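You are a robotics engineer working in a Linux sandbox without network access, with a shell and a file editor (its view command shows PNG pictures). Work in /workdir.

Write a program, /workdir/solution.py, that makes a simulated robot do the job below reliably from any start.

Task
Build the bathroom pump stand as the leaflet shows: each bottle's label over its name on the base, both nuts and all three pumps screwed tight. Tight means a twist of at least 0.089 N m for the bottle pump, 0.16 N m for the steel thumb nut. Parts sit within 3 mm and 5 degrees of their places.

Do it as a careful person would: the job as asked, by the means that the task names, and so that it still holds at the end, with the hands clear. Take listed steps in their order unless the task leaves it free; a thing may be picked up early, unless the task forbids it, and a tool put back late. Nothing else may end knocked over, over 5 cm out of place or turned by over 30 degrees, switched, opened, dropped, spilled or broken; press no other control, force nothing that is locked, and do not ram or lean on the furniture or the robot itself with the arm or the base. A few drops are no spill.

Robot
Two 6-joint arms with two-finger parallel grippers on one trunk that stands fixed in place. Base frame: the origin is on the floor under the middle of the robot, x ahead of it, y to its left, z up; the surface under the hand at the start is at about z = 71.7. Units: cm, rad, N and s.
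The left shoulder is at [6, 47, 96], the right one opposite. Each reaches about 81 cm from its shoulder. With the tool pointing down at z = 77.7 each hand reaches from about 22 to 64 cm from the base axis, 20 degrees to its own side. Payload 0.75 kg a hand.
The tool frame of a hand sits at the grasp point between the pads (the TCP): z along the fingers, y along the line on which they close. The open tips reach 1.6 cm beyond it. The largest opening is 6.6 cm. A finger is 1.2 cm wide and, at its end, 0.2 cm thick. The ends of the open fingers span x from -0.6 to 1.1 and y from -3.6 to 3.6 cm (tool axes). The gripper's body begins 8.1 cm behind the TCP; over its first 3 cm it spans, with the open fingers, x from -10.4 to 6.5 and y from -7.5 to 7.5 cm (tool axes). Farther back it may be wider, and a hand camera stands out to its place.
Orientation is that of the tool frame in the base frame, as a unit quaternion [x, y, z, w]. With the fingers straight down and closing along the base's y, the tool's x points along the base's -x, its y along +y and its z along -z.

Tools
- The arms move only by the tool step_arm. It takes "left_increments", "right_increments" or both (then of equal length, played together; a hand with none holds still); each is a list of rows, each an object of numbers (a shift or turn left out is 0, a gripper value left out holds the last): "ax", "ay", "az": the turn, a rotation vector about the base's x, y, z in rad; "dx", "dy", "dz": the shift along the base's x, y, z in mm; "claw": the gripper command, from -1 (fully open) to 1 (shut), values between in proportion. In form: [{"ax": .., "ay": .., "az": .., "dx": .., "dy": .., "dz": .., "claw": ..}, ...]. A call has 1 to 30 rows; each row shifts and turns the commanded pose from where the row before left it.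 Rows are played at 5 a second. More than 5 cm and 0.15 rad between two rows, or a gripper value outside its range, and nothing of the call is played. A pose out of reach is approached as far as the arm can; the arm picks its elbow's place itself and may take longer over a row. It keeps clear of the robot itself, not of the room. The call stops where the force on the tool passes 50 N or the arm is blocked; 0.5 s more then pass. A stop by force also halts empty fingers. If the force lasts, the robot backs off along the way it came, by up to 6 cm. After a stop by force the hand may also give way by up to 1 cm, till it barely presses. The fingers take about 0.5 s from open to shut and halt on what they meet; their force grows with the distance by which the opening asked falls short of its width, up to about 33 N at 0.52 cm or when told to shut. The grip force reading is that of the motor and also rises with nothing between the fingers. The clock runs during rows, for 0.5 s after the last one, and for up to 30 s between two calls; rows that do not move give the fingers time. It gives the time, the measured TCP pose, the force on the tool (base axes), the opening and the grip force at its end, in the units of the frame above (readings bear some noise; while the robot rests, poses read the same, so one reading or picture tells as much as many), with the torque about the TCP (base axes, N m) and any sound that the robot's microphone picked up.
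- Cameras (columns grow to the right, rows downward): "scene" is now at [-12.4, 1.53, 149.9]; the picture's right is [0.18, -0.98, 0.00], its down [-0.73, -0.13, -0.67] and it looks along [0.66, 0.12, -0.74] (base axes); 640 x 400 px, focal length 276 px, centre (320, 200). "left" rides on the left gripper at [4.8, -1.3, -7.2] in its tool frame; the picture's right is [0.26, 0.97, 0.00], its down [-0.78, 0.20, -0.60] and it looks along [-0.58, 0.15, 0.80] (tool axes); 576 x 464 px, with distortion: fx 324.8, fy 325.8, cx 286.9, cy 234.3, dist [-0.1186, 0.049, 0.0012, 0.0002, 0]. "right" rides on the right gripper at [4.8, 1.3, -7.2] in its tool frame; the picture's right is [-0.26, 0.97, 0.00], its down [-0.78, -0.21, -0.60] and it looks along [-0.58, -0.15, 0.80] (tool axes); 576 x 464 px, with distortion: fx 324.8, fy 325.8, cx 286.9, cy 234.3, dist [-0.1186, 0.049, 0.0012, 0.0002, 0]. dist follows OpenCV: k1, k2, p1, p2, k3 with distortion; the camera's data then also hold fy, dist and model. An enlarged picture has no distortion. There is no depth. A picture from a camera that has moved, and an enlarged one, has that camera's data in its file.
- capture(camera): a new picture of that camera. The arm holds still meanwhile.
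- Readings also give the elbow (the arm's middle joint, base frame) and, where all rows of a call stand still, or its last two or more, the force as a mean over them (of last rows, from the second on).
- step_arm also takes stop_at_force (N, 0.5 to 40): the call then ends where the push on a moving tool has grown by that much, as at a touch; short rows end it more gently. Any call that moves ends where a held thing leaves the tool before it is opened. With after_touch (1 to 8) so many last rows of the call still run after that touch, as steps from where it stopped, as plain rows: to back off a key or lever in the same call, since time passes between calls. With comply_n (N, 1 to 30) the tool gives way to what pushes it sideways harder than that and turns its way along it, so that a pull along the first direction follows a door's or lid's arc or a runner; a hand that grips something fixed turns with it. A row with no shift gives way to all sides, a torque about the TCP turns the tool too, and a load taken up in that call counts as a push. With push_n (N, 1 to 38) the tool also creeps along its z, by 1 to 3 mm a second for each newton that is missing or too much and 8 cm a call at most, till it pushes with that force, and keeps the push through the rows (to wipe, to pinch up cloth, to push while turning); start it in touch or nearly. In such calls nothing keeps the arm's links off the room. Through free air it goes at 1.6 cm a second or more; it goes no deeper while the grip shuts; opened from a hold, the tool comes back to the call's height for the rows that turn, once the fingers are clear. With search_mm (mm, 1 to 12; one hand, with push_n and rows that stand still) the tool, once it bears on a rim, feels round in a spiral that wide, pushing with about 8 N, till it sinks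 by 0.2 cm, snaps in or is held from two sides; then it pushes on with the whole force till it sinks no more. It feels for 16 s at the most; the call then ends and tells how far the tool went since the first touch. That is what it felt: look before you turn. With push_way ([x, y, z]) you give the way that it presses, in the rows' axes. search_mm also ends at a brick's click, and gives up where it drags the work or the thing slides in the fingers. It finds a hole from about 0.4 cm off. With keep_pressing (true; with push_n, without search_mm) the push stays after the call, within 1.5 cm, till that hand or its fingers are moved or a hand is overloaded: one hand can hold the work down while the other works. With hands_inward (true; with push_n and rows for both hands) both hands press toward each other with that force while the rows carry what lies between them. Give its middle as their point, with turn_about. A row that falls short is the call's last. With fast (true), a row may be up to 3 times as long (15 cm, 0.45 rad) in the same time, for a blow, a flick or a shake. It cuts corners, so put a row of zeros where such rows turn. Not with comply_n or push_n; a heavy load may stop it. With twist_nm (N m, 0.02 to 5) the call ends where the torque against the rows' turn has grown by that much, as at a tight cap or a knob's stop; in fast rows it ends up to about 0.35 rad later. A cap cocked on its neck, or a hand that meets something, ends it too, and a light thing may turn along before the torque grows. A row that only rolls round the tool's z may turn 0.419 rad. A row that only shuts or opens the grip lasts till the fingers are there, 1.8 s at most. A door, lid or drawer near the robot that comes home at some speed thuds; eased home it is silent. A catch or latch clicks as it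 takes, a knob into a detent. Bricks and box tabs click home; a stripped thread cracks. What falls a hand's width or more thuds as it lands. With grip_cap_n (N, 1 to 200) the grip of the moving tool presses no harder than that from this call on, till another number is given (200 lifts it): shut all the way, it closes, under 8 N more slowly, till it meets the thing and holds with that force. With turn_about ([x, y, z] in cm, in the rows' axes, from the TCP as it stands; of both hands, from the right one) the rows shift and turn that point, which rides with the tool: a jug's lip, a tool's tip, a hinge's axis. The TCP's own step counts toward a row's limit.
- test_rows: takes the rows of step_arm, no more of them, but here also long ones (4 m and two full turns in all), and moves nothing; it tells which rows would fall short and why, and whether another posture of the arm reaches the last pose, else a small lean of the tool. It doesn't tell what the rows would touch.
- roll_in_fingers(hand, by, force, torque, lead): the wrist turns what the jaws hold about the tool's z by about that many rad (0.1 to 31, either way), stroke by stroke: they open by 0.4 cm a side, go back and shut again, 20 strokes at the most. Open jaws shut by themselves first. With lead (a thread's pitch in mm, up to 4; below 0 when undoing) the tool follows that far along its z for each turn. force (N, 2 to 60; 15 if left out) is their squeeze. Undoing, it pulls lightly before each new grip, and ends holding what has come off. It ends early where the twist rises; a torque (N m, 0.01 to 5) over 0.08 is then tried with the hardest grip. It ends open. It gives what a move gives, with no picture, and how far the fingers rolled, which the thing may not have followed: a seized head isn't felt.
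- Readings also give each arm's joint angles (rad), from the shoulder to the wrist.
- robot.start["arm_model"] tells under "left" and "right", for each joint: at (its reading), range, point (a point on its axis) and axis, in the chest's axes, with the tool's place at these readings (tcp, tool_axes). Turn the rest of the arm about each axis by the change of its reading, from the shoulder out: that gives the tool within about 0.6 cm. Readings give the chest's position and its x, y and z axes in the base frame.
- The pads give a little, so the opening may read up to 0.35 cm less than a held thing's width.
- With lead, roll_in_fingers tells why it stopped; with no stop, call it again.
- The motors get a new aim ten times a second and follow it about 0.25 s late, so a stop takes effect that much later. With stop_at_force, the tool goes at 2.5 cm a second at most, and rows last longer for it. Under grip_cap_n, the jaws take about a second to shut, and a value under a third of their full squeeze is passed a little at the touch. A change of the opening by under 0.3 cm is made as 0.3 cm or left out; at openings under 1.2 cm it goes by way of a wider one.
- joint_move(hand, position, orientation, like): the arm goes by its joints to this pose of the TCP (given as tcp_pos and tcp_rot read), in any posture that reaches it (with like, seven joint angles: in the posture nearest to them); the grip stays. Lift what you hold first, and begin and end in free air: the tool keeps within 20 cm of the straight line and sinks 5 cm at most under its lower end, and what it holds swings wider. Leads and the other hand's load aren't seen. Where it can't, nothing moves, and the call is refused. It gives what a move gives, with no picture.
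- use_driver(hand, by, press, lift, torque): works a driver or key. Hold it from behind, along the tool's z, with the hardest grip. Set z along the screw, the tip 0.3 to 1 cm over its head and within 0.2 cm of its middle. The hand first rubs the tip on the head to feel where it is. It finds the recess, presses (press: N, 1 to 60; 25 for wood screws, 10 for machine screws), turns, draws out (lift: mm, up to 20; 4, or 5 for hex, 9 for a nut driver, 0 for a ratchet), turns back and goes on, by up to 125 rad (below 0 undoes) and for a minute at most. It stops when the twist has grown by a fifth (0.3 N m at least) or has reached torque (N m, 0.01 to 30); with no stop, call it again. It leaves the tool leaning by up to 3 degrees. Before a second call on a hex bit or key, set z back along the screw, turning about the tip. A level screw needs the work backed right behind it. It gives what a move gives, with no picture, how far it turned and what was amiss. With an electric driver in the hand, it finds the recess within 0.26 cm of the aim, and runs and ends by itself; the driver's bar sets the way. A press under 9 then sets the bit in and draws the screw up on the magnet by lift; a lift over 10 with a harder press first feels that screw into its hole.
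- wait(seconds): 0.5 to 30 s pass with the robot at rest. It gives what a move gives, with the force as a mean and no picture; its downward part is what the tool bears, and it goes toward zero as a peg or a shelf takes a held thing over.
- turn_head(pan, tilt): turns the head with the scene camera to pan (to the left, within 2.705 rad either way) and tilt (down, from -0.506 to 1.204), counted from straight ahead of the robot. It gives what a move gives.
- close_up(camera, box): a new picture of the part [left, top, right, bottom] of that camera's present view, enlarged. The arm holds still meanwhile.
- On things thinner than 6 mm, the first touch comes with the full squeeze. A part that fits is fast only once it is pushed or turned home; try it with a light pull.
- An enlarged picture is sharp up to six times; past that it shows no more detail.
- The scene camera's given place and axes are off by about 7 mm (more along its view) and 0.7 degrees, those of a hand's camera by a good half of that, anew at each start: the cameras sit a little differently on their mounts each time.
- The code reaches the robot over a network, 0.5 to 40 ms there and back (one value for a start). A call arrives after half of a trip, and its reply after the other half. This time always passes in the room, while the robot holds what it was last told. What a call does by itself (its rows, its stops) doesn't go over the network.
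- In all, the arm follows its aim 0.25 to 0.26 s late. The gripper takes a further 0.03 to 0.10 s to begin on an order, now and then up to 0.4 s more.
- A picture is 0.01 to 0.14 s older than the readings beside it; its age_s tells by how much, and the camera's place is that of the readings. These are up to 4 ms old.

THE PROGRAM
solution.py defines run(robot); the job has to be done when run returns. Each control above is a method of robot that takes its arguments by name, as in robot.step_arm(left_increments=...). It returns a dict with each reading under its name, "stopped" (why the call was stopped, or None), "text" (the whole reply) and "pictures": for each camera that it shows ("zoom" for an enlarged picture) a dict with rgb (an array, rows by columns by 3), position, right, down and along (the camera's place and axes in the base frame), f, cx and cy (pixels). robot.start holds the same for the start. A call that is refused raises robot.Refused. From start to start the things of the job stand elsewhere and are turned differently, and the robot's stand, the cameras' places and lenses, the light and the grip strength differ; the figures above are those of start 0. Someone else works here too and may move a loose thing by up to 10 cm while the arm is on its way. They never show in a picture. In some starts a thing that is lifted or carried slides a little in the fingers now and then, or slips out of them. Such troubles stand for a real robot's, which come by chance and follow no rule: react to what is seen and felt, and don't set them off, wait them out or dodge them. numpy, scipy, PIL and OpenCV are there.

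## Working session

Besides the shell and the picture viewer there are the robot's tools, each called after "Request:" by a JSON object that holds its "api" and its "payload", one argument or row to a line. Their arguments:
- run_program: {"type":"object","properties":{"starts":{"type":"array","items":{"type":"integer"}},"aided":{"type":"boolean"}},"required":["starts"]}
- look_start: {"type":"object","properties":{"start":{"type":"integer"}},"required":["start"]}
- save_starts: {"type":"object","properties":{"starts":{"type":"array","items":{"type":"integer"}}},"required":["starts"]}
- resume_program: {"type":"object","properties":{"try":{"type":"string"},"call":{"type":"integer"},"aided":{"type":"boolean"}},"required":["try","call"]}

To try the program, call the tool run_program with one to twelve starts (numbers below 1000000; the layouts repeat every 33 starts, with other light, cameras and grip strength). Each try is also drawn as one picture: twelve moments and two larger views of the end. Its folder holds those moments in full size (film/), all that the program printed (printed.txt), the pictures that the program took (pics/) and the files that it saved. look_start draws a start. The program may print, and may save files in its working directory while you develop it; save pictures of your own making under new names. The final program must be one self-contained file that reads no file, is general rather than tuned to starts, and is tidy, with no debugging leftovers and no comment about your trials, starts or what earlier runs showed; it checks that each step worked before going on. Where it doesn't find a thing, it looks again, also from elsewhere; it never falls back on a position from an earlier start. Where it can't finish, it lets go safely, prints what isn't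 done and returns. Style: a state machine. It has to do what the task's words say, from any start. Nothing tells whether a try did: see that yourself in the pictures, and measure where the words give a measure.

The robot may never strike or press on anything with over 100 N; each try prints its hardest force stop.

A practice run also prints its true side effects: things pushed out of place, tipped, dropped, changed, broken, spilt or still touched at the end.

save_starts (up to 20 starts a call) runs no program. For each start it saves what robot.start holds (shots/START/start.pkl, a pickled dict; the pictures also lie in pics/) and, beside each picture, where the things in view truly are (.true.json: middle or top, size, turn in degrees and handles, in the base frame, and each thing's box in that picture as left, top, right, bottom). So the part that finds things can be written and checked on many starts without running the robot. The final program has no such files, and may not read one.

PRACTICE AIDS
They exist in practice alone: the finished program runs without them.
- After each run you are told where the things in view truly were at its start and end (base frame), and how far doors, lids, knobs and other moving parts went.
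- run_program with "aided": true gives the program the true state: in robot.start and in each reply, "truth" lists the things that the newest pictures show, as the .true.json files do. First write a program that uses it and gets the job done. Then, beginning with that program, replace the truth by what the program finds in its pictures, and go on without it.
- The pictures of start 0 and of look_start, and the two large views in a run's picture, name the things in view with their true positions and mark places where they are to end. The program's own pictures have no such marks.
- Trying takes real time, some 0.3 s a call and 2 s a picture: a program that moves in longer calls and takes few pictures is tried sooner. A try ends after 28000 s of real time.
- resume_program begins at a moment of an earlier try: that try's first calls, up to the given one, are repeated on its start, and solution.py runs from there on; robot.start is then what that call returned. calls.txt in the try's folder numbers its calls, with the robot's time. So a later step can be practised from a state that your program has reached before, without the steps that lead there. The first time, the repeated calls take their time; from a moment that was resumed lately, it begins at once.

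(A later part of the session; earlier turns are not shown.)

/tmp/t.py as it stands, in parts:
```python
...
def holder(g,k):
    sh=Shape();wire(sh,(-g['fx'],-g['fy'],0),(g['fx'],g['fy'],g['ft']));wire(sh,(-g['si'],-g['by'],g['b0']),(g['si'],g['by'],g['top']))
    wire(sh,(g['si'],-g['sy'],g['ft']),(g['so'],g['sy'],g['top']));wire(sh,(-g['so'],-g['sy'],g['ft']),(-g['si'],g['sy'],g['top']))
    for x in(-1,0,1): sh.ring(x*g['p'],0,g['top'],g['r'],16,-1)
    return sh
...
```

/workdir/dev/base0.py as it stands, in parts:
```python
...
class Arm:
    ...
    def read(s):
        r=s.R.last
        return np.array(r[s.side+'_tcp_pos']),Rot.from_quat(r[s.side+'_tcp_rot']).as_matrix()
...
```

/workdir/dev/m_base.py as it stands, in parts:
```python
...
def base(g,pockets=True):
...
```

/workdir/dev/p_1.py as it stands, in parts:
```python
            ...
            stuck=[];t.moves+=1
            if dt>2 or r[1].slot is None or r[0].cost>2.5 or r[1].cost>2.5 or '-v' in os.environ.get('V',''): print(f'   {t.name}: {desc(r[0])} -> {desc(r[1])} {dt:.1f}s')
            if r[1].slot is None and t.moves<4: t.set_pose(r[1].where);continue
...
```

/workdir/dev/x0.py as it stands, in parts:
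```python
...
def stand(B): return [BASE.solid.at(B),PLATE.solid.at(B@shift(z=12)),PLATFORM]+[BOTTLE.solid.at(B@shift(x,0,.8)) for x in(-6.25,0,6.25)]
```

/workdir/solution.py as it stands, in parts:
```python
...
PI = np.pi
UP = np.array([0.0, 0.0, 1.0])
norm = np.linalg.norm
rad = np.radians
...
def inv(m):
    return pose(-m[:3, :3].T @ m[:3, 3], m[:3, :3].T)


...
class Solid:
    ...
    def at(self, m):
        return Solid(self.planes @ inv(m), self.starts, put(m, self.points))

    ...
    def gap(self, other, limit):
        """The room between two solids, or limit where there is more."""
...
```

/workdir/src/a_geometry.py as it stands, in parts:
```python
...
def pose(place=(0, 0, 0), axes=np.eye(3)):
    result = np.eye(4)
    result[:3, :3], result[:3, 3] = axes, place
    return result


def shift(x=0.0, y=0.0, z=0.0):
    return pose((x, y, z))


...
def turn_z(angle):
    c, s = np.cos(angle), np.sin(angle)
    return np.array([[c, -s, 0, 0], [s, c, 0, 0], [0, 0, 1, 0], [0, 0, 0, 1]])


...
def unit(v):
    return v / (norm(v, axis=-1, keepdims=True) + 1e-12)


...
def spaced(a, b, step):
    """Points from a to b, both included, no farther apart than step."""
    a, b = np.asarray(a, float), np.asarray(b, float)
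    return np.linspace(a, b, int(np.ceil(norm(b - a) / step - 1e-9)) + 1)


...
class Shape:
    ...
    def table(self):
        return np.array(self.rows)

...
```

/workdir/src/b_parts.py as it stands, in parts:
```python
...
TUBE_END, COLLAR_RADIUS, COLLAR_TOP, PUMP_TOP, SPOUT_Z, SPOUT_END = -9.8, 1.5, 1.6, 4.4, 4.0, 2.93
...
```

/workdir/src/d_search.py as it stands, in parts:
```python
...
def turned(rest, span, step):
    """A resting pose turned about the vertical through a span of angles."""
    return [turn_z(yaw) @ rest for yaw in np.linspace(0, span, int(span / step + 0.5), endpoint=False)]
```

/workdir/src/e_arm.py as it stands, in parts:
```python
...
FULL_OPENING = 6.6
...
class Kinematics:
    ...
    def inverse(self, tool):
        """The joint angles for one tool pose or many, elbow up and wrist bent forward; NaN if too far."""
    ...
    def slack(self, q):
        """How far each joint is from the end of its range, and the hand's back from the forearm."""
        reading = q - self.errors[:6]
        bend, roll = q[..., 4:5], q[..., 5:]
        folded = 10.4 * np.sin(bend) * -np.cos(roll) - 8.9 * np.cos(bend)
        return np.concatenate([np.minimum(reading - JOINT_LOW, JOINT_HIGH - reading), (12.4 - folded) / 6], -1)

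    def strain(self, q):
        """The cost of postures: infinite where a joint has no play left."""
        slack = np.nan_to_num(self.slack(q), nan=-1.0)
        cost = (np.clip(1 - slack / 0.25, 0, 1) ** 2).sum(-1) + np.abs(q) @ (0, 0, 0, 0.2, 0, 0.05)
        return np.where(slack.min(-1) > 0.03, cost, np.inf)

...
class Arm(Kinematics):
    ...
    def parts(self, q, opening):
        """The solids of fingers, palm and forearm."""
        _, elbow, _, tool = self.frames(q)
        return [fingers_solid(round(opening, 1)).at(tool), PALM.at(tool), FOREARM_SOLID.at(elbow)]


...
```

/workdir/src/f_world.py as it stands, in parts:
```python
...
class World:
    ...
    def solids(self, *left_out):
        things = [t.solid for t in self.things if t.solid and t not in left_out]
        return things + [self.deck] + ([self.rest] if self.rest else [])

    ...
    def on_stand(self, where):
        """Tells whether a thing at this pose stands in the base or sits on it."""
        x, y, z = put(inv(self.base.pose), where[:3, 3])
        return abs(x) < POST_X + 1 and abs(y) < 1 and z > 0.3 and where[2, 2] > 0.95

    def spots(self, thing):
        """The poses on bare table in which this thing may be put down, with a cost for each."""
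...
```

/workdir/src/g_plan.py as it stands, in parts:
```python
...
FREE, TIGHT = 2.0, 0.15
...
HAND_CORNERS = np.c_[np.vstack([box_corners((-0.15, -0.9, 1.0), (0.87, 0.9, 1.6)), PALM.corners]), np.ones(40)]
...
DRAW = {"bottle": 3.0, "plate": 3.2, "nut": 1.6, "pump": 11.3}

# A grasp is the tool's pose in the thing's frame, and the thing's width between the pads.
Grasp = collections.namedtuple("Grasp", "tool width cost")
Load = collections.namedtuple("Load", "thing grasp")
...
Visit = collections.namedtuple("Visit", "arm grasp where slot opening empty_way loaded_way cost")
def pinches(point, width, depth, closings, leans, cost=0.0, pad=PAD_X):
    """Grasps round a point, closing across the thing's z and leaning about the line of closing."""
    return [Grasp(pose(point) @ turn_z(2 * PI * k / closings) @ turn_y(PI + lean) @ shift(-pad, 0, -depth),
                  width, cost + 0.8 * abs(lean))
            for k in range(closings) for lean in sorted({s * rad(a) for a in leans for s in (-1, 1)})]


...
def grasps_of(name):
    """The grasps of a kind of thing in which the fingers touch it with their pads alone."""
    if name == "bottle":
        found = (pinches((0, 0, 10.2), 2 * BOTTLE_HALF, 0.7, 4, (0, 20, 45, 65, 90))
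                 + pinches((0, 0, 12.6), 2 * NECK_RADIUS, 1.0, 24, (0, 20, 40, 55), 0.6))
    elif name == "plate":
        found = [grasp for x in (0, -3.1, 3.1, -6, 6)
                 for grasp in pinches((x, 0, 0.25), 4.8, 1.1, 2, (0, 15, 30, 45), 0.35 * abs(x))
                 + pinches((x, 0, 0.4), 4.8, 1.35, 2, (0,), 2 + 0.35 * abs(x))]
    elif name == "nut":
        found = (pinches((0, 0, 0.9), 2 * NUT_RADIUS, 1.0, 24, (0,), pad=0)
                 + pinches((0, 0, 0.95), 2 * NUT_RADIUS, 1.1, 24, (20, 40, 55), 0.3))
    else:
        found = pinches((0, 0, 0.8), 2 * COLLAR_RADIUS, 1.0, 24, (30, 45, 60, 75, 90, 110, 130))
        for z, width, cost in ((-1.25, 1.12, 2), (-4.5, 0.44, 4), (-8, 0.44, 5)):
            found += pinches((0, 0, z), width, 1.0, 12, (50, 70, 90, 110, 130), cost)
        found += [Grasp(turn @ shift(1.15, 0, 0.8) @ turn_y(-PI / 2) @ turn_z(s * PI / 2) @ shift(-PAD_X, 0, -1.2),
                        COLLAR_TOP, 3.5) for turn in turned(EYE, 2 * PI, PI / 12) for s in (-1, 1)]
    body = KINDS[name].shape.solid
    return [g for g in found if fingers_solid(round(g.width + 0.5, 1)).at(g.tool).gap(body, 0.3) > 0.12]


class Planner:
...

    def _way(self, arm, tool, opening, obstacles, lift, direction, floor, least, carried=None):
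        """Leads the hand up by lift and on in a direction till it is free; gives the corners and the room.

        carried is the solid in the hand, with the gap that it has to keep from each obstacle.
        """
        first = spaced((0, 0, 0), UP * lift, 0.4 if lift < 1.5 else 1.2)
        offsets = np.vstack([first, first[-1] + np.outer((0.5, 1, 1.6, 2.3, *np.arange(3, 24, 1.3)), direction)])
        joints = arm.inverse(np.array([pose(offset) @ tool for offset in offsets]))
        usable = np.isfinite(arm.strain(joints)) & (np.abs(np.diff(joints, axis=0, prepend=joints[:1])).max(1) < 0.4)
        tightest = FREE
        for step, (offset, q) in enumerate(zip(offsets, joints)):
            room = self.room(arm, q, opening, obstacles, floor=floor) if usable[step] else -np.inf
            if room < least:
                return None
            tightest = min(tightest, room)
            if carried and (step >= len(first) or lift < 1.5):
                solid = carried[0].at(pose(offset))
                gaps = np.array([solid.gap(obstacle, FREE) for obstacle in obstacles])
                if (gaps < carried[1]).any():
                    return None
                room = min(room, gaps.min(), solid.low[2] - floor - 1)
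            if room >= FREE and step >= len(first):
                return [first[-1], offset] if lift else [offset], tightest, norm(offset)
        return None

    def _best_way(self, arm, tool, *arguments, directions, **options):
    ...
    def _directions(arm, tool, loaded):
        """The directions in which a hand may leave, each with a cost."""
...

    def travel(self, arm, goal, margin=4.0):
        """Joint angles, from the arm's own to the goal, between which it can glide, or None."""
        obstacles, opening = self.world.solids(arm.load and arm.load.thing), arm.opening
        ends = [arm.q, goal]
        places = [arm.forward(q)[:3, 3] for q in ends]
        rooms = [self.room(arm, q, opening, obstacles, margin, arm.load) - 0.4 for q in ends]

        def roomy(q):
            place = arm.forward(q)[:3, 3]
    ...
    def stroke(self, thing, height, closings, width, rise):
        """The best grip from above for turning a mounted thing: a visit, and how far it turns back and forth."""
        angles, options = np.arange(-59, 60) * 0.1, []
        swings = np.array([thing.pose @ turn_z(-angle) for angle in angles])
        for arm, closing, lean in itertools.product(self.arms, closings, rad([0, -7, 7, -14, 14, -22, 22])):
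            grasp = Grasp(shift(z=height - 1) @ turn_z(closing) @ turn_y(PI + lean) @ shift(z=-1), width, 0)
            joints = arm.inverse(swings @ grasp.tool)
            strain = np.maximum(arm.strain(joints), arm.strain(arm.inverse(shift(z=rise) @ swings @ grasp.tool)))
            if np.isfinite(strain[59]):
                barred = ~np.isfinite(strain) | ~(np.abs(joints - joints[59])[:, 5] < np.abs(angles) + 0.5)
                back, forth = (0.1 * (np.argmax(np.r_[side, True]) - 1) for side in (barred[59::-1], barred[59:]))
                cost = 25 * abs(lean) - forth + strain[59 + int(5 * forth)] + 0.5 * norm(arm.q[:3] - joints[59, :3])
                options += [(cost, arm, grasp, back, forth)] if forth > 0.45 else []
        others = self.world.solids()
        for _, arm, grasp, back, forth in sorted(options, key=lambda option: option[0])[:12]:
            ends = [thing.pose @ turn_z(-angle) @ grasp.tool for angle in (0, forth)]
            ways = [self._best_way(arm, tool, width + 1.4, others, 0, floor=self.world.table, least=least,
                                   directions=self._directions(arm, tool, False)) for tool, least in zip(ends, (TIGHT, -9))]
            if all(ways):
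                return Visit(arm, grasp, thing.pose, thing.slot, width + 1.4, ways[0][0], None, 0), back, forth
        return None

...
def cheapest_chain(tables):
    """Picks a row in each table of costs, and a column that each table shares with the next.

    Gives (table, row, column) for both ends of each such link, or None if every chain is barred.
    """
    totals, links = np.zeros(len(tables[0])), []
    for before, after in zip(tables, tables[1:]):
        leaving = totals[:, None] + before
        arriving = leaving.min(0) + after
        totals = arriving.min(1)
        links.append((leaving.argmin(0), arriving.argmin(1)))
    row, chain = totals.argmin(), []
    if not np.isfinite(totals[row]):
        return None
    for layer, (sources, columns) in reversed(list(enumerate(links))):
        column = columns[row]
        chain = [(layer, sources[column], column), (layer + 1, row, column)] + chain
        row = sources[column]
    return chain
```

```bash
cd /workdir && python3 - <<'E'
p='/workdir/src/g_plan.py';s=open(p).read()
a=s.index("    def _way(self");b=s.index("    def travel(self")
new='''    def _walk(self, arm, tool, offsets, opening, obstacles, floor, least, carried):
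        """Yields for one shift of the hand after another its room, and if all is free there, till it is barred."""
        joints = arm.inverse(np.array([pose(offset) @ tool for offset in offsets]))
        smooth = np.abs(np.diff(joints, axis=0, prepend=joints[:1])).max(1) < 0.4
        for offset, q, usable in zip(offsets, joints, smooth & (arm.slack(joints).min(1) > 0.2 * least)):
            room = free = self.room(arm, q, opening, obstacles, floor=floor) if usable else -np.inf
            if room < least:
                return
            if carried:
                solid = carried[0].at(pose(offset))
                gaps = np.array([solid.gap(obstacle, FREE) for obstacle in obstacles])
                if (gaps < carried[1]).any():
                    return
                free = min(room, gaps.min(), solid.low[2] - floor - 1)
            yield room, free >= FREE

    def way_out(self, arm, tool, opening, obstacles, floor, least=TIGHT, lift=0.0, carried=None):
        """The shifts that lead the hand up by lift and on to free air, with their cost; or None.

        carried is the solid in the hand, with the gap that it has to keep from each obstacle.
        """
        setting = opening, obstacles, floor, least
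        rise = spaced((0, 0, 0), UP * lift, 0.4 if lift < 1 else 1.2)
        rooms = [room for room, _ in self._walk(arm, tool, rise, *setting, carried if lift < 1 else None)]
        if len(rooms) < len(rise):
            return None
        back, home = -tool[:3, 2], unit((arm.shoulder - tool[:3, 3]) * (1, 1, 0))
        directions = [(0, UP), (0.3, back)] if carried else [(0, back), (0.3, UP)]
        directions.append((0.5, unit(UP + 0.5 * home)))
        if carried or least < 0:
            level = [turn_z(angle)[:3, :3] @ home for angle in rad([0, 30, -30, 60, -60, 90, -90, 135, -135, 180])]
            directions += [(0.8, way) for way in level] + [(1.0, unit(way + 0.7 * UP)) for way in level]
        best = None
        for extra, direction in directions:
            offsets = rise[-1] + np.outer((0.5, 1, 1.6, 2.3, *np.arange(3, 24, 1.3)), direction)
            tightest = min(rooms)
            for offset, (room, free) in zip(offsets, self._walk(arm, tool, offsets, *setting, carried)):
                tightest = min(tightest, room)
                cost = extra + 3 * max(0, 1 - tightest) ** 2 + 0.02 * norm(offset)
                if best and cost > best[1] - 0.1:
                    break
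                if free:
                    best = [rise[-1]] * (lift > 0) + [offset], cost
                    break
        return best

    def visit(self, arm, thing, grasp, where, slot=None, bold=False):
        """How the arm gets to and from the thing at this pose, or None. Bold, it may nudge small parts."""
        tool, solid = where @ grasp.tool, thing.kind.shape.solid.at(where)
        small = [t for t in self.world.nuts + self.world.pumps if bold and t.slot is None]
        others, floor = self.world.solids(thing, *small), min(self.world.table, solid.low[2])
        q, least = arm.inverse(tool), 0 if bold else TIGHT
        openings = [min(FULL_OPENING, grasp.width + play) for play in (2.2, 1.4, 0.8)]
        rooms = [self.room(arm, q, opening, others + [solid], floor=floor) for opening in openings]
        opening = openings[int(np.argmax(rooms))]
        empty = max(rooms) >= least and self.way_out(arm, tool, opening, others + [solid], floor, least)
        if not empty:
            return None
        if self.world.on_stand(where):
            lift, gaps = DRAW[thing.kind.name], 0.6
        else:
            lift, gaps = 0.8, np.array([solid.gap(other, 0.5) for other in others]) - (0.3 if bold else 0.06)
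        loaded = self.way_out(arm, tool, grasp.width, others, floor, least, lift, (solid, gaps))
        return loaded and Visit(arm, grasp, where, slot, opening, empty[0], loaded[0], empty[1] + loaded[1])

    def _strains(self, poses, grasps, lift):
        """For each pose, and each grasp by each arm, the strain of being there and a little above."""
        tools, costs = np.array([g.tool for g in grasps]), np.array([g.cost for g in grasps])
        result = np.full((len(poses), len(self.arms), len(grasps)), np.inf)
        for row, where in zip(result, poses):
            placed = where @ tools
            fits = (placed[:, 2] @ HAND_CORNERS.T).min(1) > self.world.table - 0.3
            if self.world.on_stand(where):
                fits &= [g.mounts for g in grasps]
            both = np.array([placed[fits], shift(z=lift) @ placed[fits]])
            for cells, arm in zip(row, self.arms):
                cells[fits] = arm.strain(arm.inverse(both)).max(0) + costs[fits]
        return result.reshape(len(poses), -1)

    def route(self, thing, holder=None, aside=False, bold=False):
        """The first two visits of the easiest way to bring a thing to its slot, or None.

        It may be put down and taken anew twice on its way. holder is the arm that already
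        holds it; with aside it only has to get to a free place on the table.
        """
        grasps = grasps_of(thing.kind.name) + ([holder.load.grasp] if holder else [])
        hands = list(itertools.product(self.arms, grasps))
        slots, extra = self.world.slots(thing)
        poses = [[thing.pose], None, [self.world.base.pose @ slot for slot in slots]]
        costs = [self._strains(poses[0], grasps, 0.8), None,
                 self._strains(poses[2], grasps, DRAW[thing.kind.name] + 1) + np.c_[extra]]
        known = {}
        if holder:
            costs[0][0] = [0 if arm is holder and grasp is holder.load.grasp else np.inf for arm, grasp in hands]
            known[0, 0, costs[0].argmin()] = None
        for stops in (1,) if aside else (0, 1, 2):
            if stops == 1:
                poses[1], extra = self.world.spots(thing)
                if not poses[1]:
                    return None
                costs[1] = self._strains(poses[1], grasps, 3.0) + np.c_[extra]
            stages = [0] + [1] * stops + [2] * (not aside)
            shared = np.flatnonzero(sum(np.isfinite(costs[stage]).any(0) for stage in stages) > 1)
            tables = [None if table is None else table[:, shared] for table in costs]
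            for _ in range(1500 if len(shared) else 0):
                chain = [(stages[layer], row, k) for layer, row, k in cheapest_chain([tables[s] for s in stages])]
                fresh = [key for key in chain if (*key[:2], shared[key[2]]) not in known]
                if not chain:
                    break
                if not fresh:
                    return [known[stage, row, shared[k]] for stage, row, k in chain[:2]]
                stage, row, k = min(fresh, key=lambda key: key[0] == 1)
                arm, grasp = hands[shared[k]]
                visit = self.visit(arm, thing, grasp, poses[stage][row], slots[row] if stage == 2 else None,
                                   bold and stage == 0)
                known[stage, row, shared[k]] = visit
                tables[stage][row, k] += 0.7 * visit.cost - 0.5 if visit else np.inf
                costs[stage][row, shared[k]] = tables[stage][row, k]
        return None

    def escape(self, arm):
        """The shifts that lead from where the hand is to free air without getting tighter, or None."""
        tool, load = arm.tool, arm.load
        others = self.world.solids(load and load.thing)
        least = min(-0.1, self.room(arm, arm.q, arm.opening, others) - 0.2)
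        lift, carried = 0, None
        if load:
            where = tool @ inv(load.grasp.tool)
            solid = load.thing.kind.shape.solid.at(where)
            carried = solid, np.array([solid.gap(other, 0.5) for other in others]) - 0.2
            if self.world.on_stand(where):
                seat = self.world.base.pose @ self.world.slots(load.thing)[0][0]
                lift = max(1, seat[2, 3] + DRAW[load.thing.kind.name] - where[2, 3])
        found = self.way_out(arm, tool, arm.opening, others, self.world.table, least, lift, carried)
        return found and found[0]

'''
s=s[:a]+new+s[b:]
s=s.replace('''            ways = [self._best_way(arm, tool, width + 1.4, others, 0, floor=self.world.table, least=least,
                                   directions=self._directions(arm, tool, False)) for tool, least in zip(ends, (TIGHT, -9))]
''','''            ways = [self.way_out(arm, tool, width + 1.4, obstacles, self.world.table)
                    for tool, obstacles in zip(ends, (self.world.solids(), self.world.solids(thing)))]
''').replace("        others = self.world.solids()\n        for _, arm, grasp","        for _, arm, grasp")
s=s.replace('''# A grasp is the tool's pose in the thing's frame, and the thing's width between the pads.
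Grasp = collections.namedtuple("Grasp", "tool width cost")''','''# A grasp: the tool's pose in the thing's frame, the width between the pads, and if it suits the stand.
Grasp = collections.namedtuple("Grasp", "tool width cost mounts", defaults=(0.0, True))''')
s=s.replace('''        found = pinches((0, 0, 0.8), 2 * COLLAR_RADIUS, 1.0, 24, (30, 45, 60, 75, 90, 110, 130))
        for z, width, cost in ((-1.25, 1.12, 2), (-4.5, 0.44, 4), (-8, 0.44, 5)):
            found += pinches((0, 0, z), width, 1.0, 12, (50, 70, 90, 110, 130), cost)
''','''        found = pinches((0, 0, 0.8), 2 * COLLAR_RADIUS, 1.0, 24, (105, 120, 140), -1)
        for z, width, cost in ((-1.25, 1.12, 1), (-4.5, 0.44, 3), (-8, 0.44, 4)):
            found += pinches((0, 0, z), width, 1.0, 24, (40, 65, 90, 115, 140), cost)
''')
s=s.replace('''for turn in turned(EYE, 2 * PI, PI / 12) for s in (-1, 1)]
''','''for turn in turned(EYE, 2 * PI, PI / 12) for s in (-1, 1)]
        found = [grasp._replace(mounts=False) for grasp in found]
        found += pinches((0, 0, 0.8), 2 * COLLAR_RADIUS, 1.0, 24, (30, 45, 60, 75, 90), -0.4)
''')
s=s.replace('''or None if every chain is barred.''','''or nothing if every chain is barred.''').replace('''    if not np.isfinite(totals[row]):
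        return None''','''    if not np.isfinite(totals[row]):
        return []''')
open(p,'w').write(s)
E
export OMP_NUM_THREADS=1; (V=-v timeout 500 python3 dev/p_1.py 0 2 > /tmp/a.txt &  V=-v timeout 500 python3 dev/p_1.py 1 3 >/tmp/b.txt; wait); cat /tmp/a.txt /tmp/b.txt
```

```text
{'bottle': 204, 'plate': 80, 'nut': 168, 'pump': 974}
start 0 bare 1408
   shampoo bottle: l w4.6 t0 o2.0 c0.2 @28,34 -> l w4.6 t0 o2.0 c0.2 0.1s
   conditioner bottle: l w4.6 t0 o2.0 c0.2 @38,40 -> l w4.6 t0 o2.0 c0.4 0.1s
   body wash bottle: l w4.6 t0 o2.0 c0.2 @48,54 -> l w4.6 t0 o2.0 c0.4 0.0s
   plate: l w4.8 t0 o1.8 c0.2 @46,12 -> l w4.8 t0 o1.8 c1.6 0.3s
   nut: r w2.4 t0 o2.2 c0.1 @30,-32 -> r w2.4 t0 o2.2 c0.2 0.1s
   nut: r w2.4 t40 o2.2 c0.1 @47,-41 -> r w2.4 t40 o2.2 c0.5 0.1s
   pump: r w3.0 t21 o1.4 c0.8 @37,-12 -> r w3.0 t21 o1.4 c0.5 @32,-23 5.1s
   pump: r w3.0 t30 o2.2 c0.4 @32,-23 -> r w3.0 t60 o2.2 c1.5 1.3s
   no route pump [57. -9.] 0.4s
   no route pump [ 56. -23.] 0.5s
  STUCK [('pump', array([ 56., -23.,  74.])), ('pump', array([57., -9., 73.]))]
start 2 bare 1302
   conditioner bottle: l w4.6 t0 o2.0 c0.2 @34,20 -> l w4.6 t0 o2.0 c0.2 0.0s
   body wash bottle: l w4.6 t20 o2.0 c0.2 @45,19 -> l w4.6 t20 o2.0 c0.4 0.1s
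   shampoo bottle: l w4.6 t0 o2.0 c0.2 @57,28 -> l w4.6 t0 o2.0 c0.4 0.1s
   no route plate [55. -3.] 0.1s
  STUCK [('plate', array([55., -3., 73.]))]
   nut: r w2.4 t0 o2.2 c0.1 @52,-20 -> r w2.4 t0 o2.2 c0.2 0.1s
   nut: r w2.4 t20 o2.2 c0.1 @29,-55 -> r w2.4 t20 o2.2 c0.4 0.0s
   pump: r w3.0 t30 o2.2 c0.4 @37,-20 -> r w3.0 t60 o2.2 c1.5 1.8s
   pump: r w3.0 t30 o2.2 c0.6 @32,-45 -> r w3.0 t30 o2.2 c0.2 @40,-20 5.7s
   pump: r w3.0 t45 o2.2 c0.7 @40,-20 -> r w3.0 t45 o2.2 c1.8 0.8s
   pump: r w3.0 t45 o2.2 c0.5 @47,-53 -> r w3.0 t45 o1.4 c1.9 0.3s
{'bottle': 204, 'plate': 80, 'nut': 168, 'pump': 974}
start 1 bare 1385
   conditioner bottle: l w4.6 t0 o2.0 c0.2 @38,15 -> l w4.6 t0 o2.0 c0.2 0.1s
   body wash bottle: l w4.6 t0 o2.0 c0.2 @33,36 -> l w4.6 t0 o2.0 c0.4 0.1s
   shampoo bottle: l w4.6 t0 o2.0 c0.2 @50,47 -> l w4.6 t0 o2.0 c0.4 0.1s
   plate: l w4.8 t15 o1.8 c0.2 @47,3 -> l w4.8 t15 o1.8 c1.7 0.3s
   no route nut [ 30. -21.] 0.4s
   no route nut [ 53. -13.] 0.1s
  STUCK [('nut', array([ 53., -13.,  71.])), ('nut', array([ 30., -21.,  71.]))]
   pump: r w3.0 t30 o2.2 c0.5 @34,-3 -> r w3.0 t60 o2.2 c1.5 1.2s
   pump: r w3.0 t21 o1.4 c0.6 @25,-4 -> r w3.0 t21 o1.4 c0.5 @38,-3 6.5s
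   pump: l w3.0 t30 o2.2 c0.2 @38,-3 -> l w3.0 t60 o2.2 c1.5 0.6s
   pump: r w3.0 t7 o2.2 c0.1 @32,-20 -> r w3.0 t15 o2.2 c0.1 @29,-11 5.3s
   pump: l w3.0 t30 o2.2 c0.6 @29,-11 -> l w3.0 t60 o2.2 c1.5 0.3s
start 3 bare 1486
   conditioner bottle: l w4.6 t0 o2.0 c0.2 @56,22 -> l w4.6 t0 o2.0 c0.2 0.0s
   body wash bottle: l w4.6 t0 o2.0 c0.2 @46,44 -> l w4.6 t0 o2.0 c0.4 0.1s
   shampoo bottle: l w2.3 t40 o2.2 c0.6 @72,28 -> l w2.3 t40 o2.2 c0.9 0.1s
   plate: l w4.8 t30 o1.8 c0.2 @52,4 -> l w4.8 t30 o1.8 c2.1 0.1s
   nut: r w2.4 t20 o1.4 c0.8 @33,-18 -> r w2.4 t20 o2.2 c0.3 0.2s
   nut: r w2.4 t0 o2.2 c0.2 @39,-43 -> r w2.4 t0 o2.2 c0.1 @29,-4 0.2s
   nut: l w2.4 t0 o2.2 c0.2 @29,-4 -> l w2.4 t0 o2.2 c0.2 0.1s
   pump: r w3.0 t15 o2.2 c1.6 @44,-12 -> r w3.0 t15 o2.2 c0.1 @29,-5 11.9s
   pump: r w3.0 t45 o2.2 c0.4 @29,-5 -> r w3.0 t45 o2.2 c1.9 0.3s
   pump: r w3.0 t21 o1.4 c0.5 @37,-15 -> r w3.0 t75 o2.2 c1.8 0.2s
   pump: r w3.0 t21 o1.4 c0.5 @37,-28 -> r w3.0 t21 o1.4 c0.5 @32,-4 4.9s
   pump: l w3.0 t30 o2.2 c0.5 @32,-4 -> l w3.0 t60 o1.4 c2.0 0.5s
```

```bash
cd /workdir && cat >> dev/tw.py <<'E'
def why(P,W,t):
    G=grasps_of(t.kind.name);hands=list(itertools.product(P.arms,G));c=P._strains([t.pose],G,.8)[0];names={id(x.solid):x.name for x in W.things};names[id(W.deck)]='deck';names[id(W.rest)]='rest';C=collections.Counter();best=(-9,)
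    for k in np.flatnonzero(np.isfinite(c)):
        A,g=hands[k];T=t.pose@g.tool;q=A.inverse(T);op=g.width+.8;fl=min(W.table,t.solid.low[2])
        r=min([(p.gap(o,2)-m,n,names[id(o)]) for p,m,n in zip(A.parts(q,op),(0,.6,.8),'fpa') for o in W.solids()]+[(p.low[2]-m-fl,n,'table') for p,m,n in zip(A.parts(q,op),(0,.6,.8),'fpa')])
        if r[0]<TIGHT: C[r[1]+':'+r[2]]+=1;best=max(best,(round(float(r[0]),2),)+r[1:])
        elif not P.way_out(A,T,op,W.solids(),fl): C['empty']+=1
        elif not P.visit(A,t,g,t.pose): C['loaded']+=1
        else: C['ok']+=1
    return dict(C),best
E
sed -i 's|{t.pose\[:2,3\].round()} {dt:.1f}s.)|{t.pose[:2,3].round()} {dt:.1f}s'"'"',why(P,W,t))|' dev/p_1.py
sed -i "s|if dt>2 or r\[1\].slot is None or r\[0\].cost>2.5 or r\[1\].cost>2.5|if dt>15 or r[0].cost>3 or r[1].cost>3|; s|^print({k:len.*||" dev/p_1.py
echo "    print('  moves',[t.moves for t in W.parts])" >> dev/p_1.py
export OMP_NUM_THREADS=1; (timeout 560 python3 dev/p_1.py 0 1 2 3 4 5 6 7 8 9 > /tmp/a.txt &  timeout 560 python3 dev/p_1.py 10 11 12 13 14 15 16 17 18 19 >/tmp/b.txt; wait); cat /tmp/a.txt /tmp/b.txt
```

```text
start 0 bare 1408
   no route pump [57. -9.] 0.4s ({'p:holder': 44, 'p:pump': 1}, (-1.84, 'p', 'holder'))
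   no route pump [ 56. -23.] 0.5s ({'p:holder': 82, 'loaded': 1, 'f:holder': 3}, (0.05, 'p', 'holder'))
  STUCK [('pump', array([ 56., -23.,  74.])), ('pump', array([57., -9., 73.]))]
  moves [1, 1, 1, 1, 1, 1, 0, 0, 2]
start 1 bare 1385
   no route nut [ 30. -21.] 0.3s ({'loaded': 15, 'f:pump': 58, 'p:deck': 15, 'p:pump': 6, 'p:table': 7, 'a:deck': 1}, (0.12, 'f', 'pump'))
   no route nut [ 53. -13.] 0.1s ({'p:holder': 33, 'p:rest': 1, 'p:table': 2, 'f:holder': 1}, (0.0, 'p', 'holder'))
  STUCK [('nut', array([ 53., -13.,  71.])), ('nut', array([ 30., -21.,  71.]))]
  moves [1, 1, 1, 1, 0, 0, 2, 1, 2]
start 2 bare 1302
   no route plate [55. -3.] 0.1s ({'ok': 2}, (-9,))
  STUCK [('plate', array([55., -3., 73.]))]
  moves [1, 1, 1, 0, 1, 1, 1, 2, 1]
start 3 bare 1486
  moves [1, 1, 1, 1, 1, 2, 2, 2, 1]
start 4 bare 1572
   no route nut [51. -7.] 0.2s ({'f:pump': 10, 'p:pump': 3, 'p:holder': 13}, (0.12, 'f', 'pump'))
   no route nut [51. -7.] 0.2s ({'f:pump': 10, 'p:pump': 3, 'p:holder': 13}, (0.12, 'f', 'pump'))
  STUCK [('nut', array([51., -7., 72.]))]
   pump: l w3.0 t30 o2.2 c4.1 @42,6 -> l w3.0 t60 o2.2 c1.5 0.6s
  moves [1, 1, 1, 1, 1, 0, 1, 2, 1]
start 5 bare 1542
   no route nut [ 58. -14.] 0.1s ({'p:holder': 28}, (-0.95, 'p', 'holder'))
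   no route nut [ 58. -14.] 0.1s ({'p:holder': 28}, (-0.95, 'p', 'holder'))
  STUCK [('nut', array([ 58., -14.,  73.]))]
   pump: r w3.0 t15 o1.4 c0.9 @35,-33 -> r w3.0 t75 o2.2 c3.2 0.6s
  moves [1, 1, 1, 1, 1, 0, 2, 1, 1]
start 6 bare 1523
   no route nut [ 60. -13.] 0.1s ({'p:holder': 9, 'p:body wash bottle': 1, 'a:plate': 1}, (-0.09, 'a', 'plate'))
   no route nut [ 60. -13.] 0.1s ({'p:holder': 9, 'p:body wash bottle': 1, 'a:plate': 1}, (-0.09, 'a', 'plate'))
  STUCK [('nut', array([ 60., -13.,  72.]))]
  moves [1, 1, 1, 1, 0, 1, 2, 2, 2]
start 10 bare 1571
   pump: r w3.0 t15 o2.2 c1.1 @34,-9 -> r w3.0 t75 o2.2 c3.2 0.9s
   pump: r w3.0 t30 o2.2 c0.1 @34,-39 -> r w3.0 t60 o0.8 c3.7 0.7s
   pump: r w1.6 t0 o1.4 c3.4 @61,-37 -> r w1.6 t0 o1.4 c2.1 @32,-11 6.5s
  moves [1, 1, 1, 1, 1, 2, 1, 1, 2]
start 11 bare 1467
   pump: r w1.6 t45 o1.4 c3.4 @47,-12 -> r w1.6 t45 o1.4 c2.1 @29,-25 14.7s
   no route pump [ 68. -36.] 0.4s ({'p:holder': 30}, (-1.35, 'p', 'holder'))
  STUCK [('pump', array([ 68., -36.,  74.]))]
  moves [1, 1, 1, 1, 1, 1, 1, 0, 2]
start 12 bare 1207
   pump: r w3.0 t33 o0.8 c4.0 @35,-56 -> r w3.0 t60 o0.8 c3.1 0.4s
  moves [1, 1, 1, 1, 1, 1, 1, 1, 2]
start 13 bare 1349
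   no route nut [23.  1.] 0.4s ({'p:deck': 121, 'p:plate': 22, 'p:body wash bottle': 20, 'p:conditioner bottle': 24, 'p:shampoo bottle': 5, 'p:base': 3}, (-1.7, 'p', 'deck'))
   no route nut [23.  1.] 0.5s ({'p:deck': 121, 'p:plate': 20, 'p:body wash bottle': 20, 'p:conditioner bottle': 24, 'p:shampoo bottle': 5, 'p:base': 3, 'p:nut': 2}, (-1.7, 'p', 'deck'))
  STUCK [('nut', array([23.,  1., 72.]))]
   pump: r w1.6 t15 o1.4 c3.3 @50,-20 -> r w1.6 t15 o1.4 c2.0 @29,-25 5.1s
   pump: r w1.1 t45 o0.8 c4.3 @44,-31 -> r w1.1 t45 o0.8 c1.4 @34,-44 3.1s
   pump: r w3.0 t30 o2.2 c0.1 @34,-44 -> r w3.0 t60 o0.8 c3.1 0.7s
  moves [1, 1, 1, 1, 0, 1, 2, 1, 2]
start 14 bare 1332
   no route nut [36. -6.] 0.4s ({'p:shampoo bottle': 13, 'p:plate': 44, 'p:base': 31, 'p:holder': 21, 'a:deck': 3, 'f:pump': 8, 'p:pump': 6, 'empty': 1}, (-0.09, 'p', 'plate'))
   no route nut [ 37. -18.] 0.3s ({'p:holder': 76, 'f:pump': 26, 'p:pump': 2, 'p:plate': 2, 'p:table': 2, 'a:deck': 2, 'p:base': 1}, (-0.47, 'f', 'pump'))
  STUCK [('nut', array([ 37., -18.,  73.])), ('nut', array([36., -6., 73.]))]
   pump: r w3.0 t28 o2.2 c3.4 @39,-23 -> r w3.0 t60 o1.4 c2.5 0.4s
  moves [1, 1, 1, 1, 0, 0, 1, 1, 2]
start 15 bare 990
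   no route body wash bottle [51. 34.] 0.2s ({'f:plate': 6, 'p:table': 1}, (-0.16, 'f', 'plate'))
   no route conditioner bottle [33. 55.] 0.2s ({'p:leaflet': 14, 'ok': 1, 'p:body wash bottle': 4, 'a:leaflet': 2, 'p:plate': 1}, (0.04, 'p', 'leaflet'))
   no route body wash bottle [51. 34.] 0.2s ({'f:plate': 4, 'a:shampoo bottle': 1, 'p:shampoo bottle': 2}, (-0.16, 'f', 'plate'))
   no route conditioner bottle [33. 55.] 0.2s ({'p:leaflet': 14, 'ok': 1, 'p:body wash bottle': 4, 'a:leaflet': 2, 'p:plate': 1}, (0.04, 'p', 'leaflet'))
  STUCK [('body wash bottle', array([51., 34., 77.])), ('conditioner bottle', array([33., 55., 74.]))]
   pump: r w1.6 t45 o1.4 c3.5 @46,-11 -> r w1.6 t45 o1.4 c2.6 @29,-9 1.9s
  moves [0, 0, 1, 1, 1, 1, 2, 2, 1]
start 16 bare 1407
   no route nut [ 61. -22.] 0.1s ({'p:holder': 29}, (-1.72, 'p', 'holder'))
   no route nut [ 61. -22.] 0.1s ({'p:holder': 29}, (-1.72, 'p', 'holder'))
  STUCK [('nut', array([ 61., -22.,  72.]))]
   no route pump [ 60. -11.] 0.5s ({'p:holder': 31}, (-1.65, 'p', 'holder'))
  STUCK [('pump', array([ 60., -11.,  74.]))]
  moves [1, 1, 1, 1, 0, 1, 1, 1, 0]
start 17 bare 1322
   nut: r w2.4 t40 o2.2 c4.9 @70,-30 -> r w2.4 t40 o2.2 c0.3 0.1s
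   no route pump [49.  6.] 0.4s ({'p:plate': 16, 'p:body wash bottle': 12, 'p:conditioner bottle': 18, 'p:nut': 7, 'p:shampoo bottle': 3, 'p:base': 1, 'p:holder': 4}, (-0.64, 'p', 'conditioner bottle'))
   no route pump [49.  6.] 0.4s ({'p:plate': 16, 'p:body wash bottle': 12, 'p:pump': 8, 'p:nut': 7, 'p:conditioner bottle': 10, 'p:shampoo bottle': 3, 'p:base': 1, 'p:holder': 4}, (-0.64, 'p', 'conditioner bottle'))
   no route pump [ 56. -25.] 0.3s ({'p:holder': 83, 'f:holder': 5}, (-0.88, 'f', 'holder'))
  STUCK [('pump', array([ 56., -25.,  74.])), ('pump', array([49.,  6., 73.]))]
  moves [1, 1, 1, 1, 1, 1, 1, 0, 0]
start 18 bare 1442
   no route pump [ 60. -20.] 0.4s ({'p:holder': 24, 'f:holder': 10, 'a:plate': 2}, (-0.59, 'f', 'holder'))
   no route pump [ 60. -20.] 0.4s ({'p:holder': 24, 'f:holder': 10, 'a:plate': 2}, (-0.59, 'f', 'holder'))
   no route pump [ 71. -23.] 0.4s ({}, (-9,))
  STUCK [('pump', array([ 60., -20.,  74.])), ('pump', array([ 71., -23.,  73.]))]
  moves [2, 1, 1, 1, 1, 0, 0, 1, 0]
start 19 bare 1470
  moves [1, 1, 1, 1, 2, 1, 2, 2, 1]Traceback (most recent call last):
  File "/workdir/dev/p_1.py", line 4, in <module>
    rig,W,P,T=truth_world(s);print('start',s,'bare',W.bare.sum())
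              ~~~~~~~~~~~^^^
  File "<string>", line 10, in truth_world
KeyError: 'hold'
```

```bash
cd /workdir && OMP_NUM_THREADS=1 python3 - <<'E'
exec(open('dev/lib.py').read())
st=pickle.load(open('shots/0/start.pkl','rb'))
m=st['arm_model']['right']
print(type(m), m.keys() if isinstance(m,dict) else len(m))
for j in (m['joints'] if isinstance(m,dict) and 'joints' in m else m): print(j)
E
grep -h "reach\|limit\|range" runs/0*/printed.txt | cut -c1-250 | sort | uniq -c | sort -rn | head -12
```

```text
<class 'dict'> dict_keys(['at', 'range', 'point', 'axis', 'slides', 'tcp', 'tool_axes'])
at
range
point
axis
slides
tcp
tool_axes
      2 IndexError: list index out of range
      2     raise Bumped(reply["stopped"] or "out of reach")
      1 {'stopped': None, 'text': 'clock: 0.0\nleft_tcp_pos: [40.36, 25.9, 104.09]\nleft_tcp_rot: [0.0, 1.0, 0.005, -0.01]\nleft_wrist_force: [-0.4, 0.1, 0.1]\nleft_wrist_torque: [-0.02, 0.0, 0.0]\nleft_gripper_width: 6.59\nleft_grip_force: 0.1\nleft_joint a
      1 STOP None ['right hand out of reach, approached as far as the arm can: row 21 (row 21: the arm is stretched; short by 0.9 cm and 0.087 rad)']
      1 STOP None ['right hand out of reach, approached as far as the arm can: row 18 (row 18: the arm is stretched; short by 0.3 cm and 0.052 rad)']
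      1 STOP None ['left hand out of reach, approached as far as the arm can: row 16 (row 16: the arm is stretched; short by 0.9 cm and 0.087 rad)']
      1 <run_path>.Bumped: stopped in row 2 (right hand): the force on the tool passed its limit at 50 N (the readings are from after the stop); the commanded pose is now the measured one
      1 <run_path>.Bumped: stopped in row 2 (left hand): the force on the tool passed its limit at 59 N (the readings are from after the stop); the commanded pose is now the measured one
```

```bash
cd /workdir && OMP_NUM_THREADS=1 python3 - <<'E'
exec(open('dev/lib.py').read())
st=pickle.load(open('shots/0/start.pkl','rb'))
for s in('left','right'): print(st['arm_model'][s]['range'])
for run in glob.glob('runs/00[2-6]*'):
  try: L=pickle.load(open(run+'/log.pkl','rb'))
  except: continue
  Q=np.array([r[s+'_joint angles'] for n,kw,r in L if 'left_joint angles' in r for s in('left','right')]);print(run,Q.min(0),Q.max(0))
E
cat dev/e1.py | head -30
```

```text
[[-3.05433, 3.05433], [-1.81514, 1.22173], [0.0, 0.0], [0.03491, 3.10669], [-3.05433, 3.05433], [-1.8326, 2.19911], [-3.05433, 3.05433]]
[[-3.05433, 3.05433], [-1.81514, 1.22173], [0.0, 0.0], [0.03491, 3.10669], [-3.05433, 3.05433], [-1.8326, 2.19911], [-3.05433, 3.05433]]
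runs/006_start9 [-0.319 -0.794  0.     0.239 -0.951  0.693 -3.002] [1.698 0.867 0.    2.539 0.913 2.065 2.587]
runs/003_start0 [ 0.55  -0.037  0.     1.215 -0.009  1.007 -1.023] [0.908 0.405 0.    1.899 0.459 1.576 0.902]
runs/006_start0 [-0.307 -0.506  0.     0.225 -0.721  0.792 -2.995] [1.639 0.962 0.    2.33  0.902 2.166 2.546]
runs/005_start0 [-0.85  -0.88   0.     0.717 -0.138  0.618 -2.14 ] [1.075 0.923 0.    2.578 1.422 2.136 0.901]
runs/006_start13 [-0.307 -0.518  0.     0.267 -0.7    0.922 -2.958] [1.578 0.99  0.    2.334 1.018 2.175 2.77 ]
def run(robot):
    R=Rec(robot); L=Arm(R,'left'); Q=Arm(R,'right')
    try:
        Q.go([40,-22,100],rz(np.pi/2)@DOWN); print(Q.err())
        L.go([35,10,100],DOWN); print(L.err())
        R.capture(camera='scene')
        R.close_up(camera='scene',box=[240,110,400,210])
        R.close_up(camera='scene',box=[370,130,530,230])
        L.go([35,10,100],rz(-np.pi/2)@DOWN); print(L.err())
        R.capture(camera='left')
        Q.go([30,-15,100],rz(np.pi/2)@ry(-0.5)@DOWN); print(Q.err())
        R.capture(camera='right')
        L.go([35,10,100],DOWN); print(L.err())
        R.capture(camera='right')
        for i in range(6):
            L.go(L.p+[0.1,0,0]); print('small',L.err())
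        for i in range(6):
            L.go(L.p+[0,0,-0.1]); print('small',L.err())
        for i in range(6):
            L.go(L.p+[0,0.1,0]); print('small',L.err())
        r=R.wait(seconds=2); print(L.err())
        for c in (0,1,-1):
            r=L.claw(c); print(r['left_gripper_width'])
            R.capture(camera='left')
        print([(l[0],round(l[2].get('real',0),2)) for l in R.log])
    finally:
        R.save()
```

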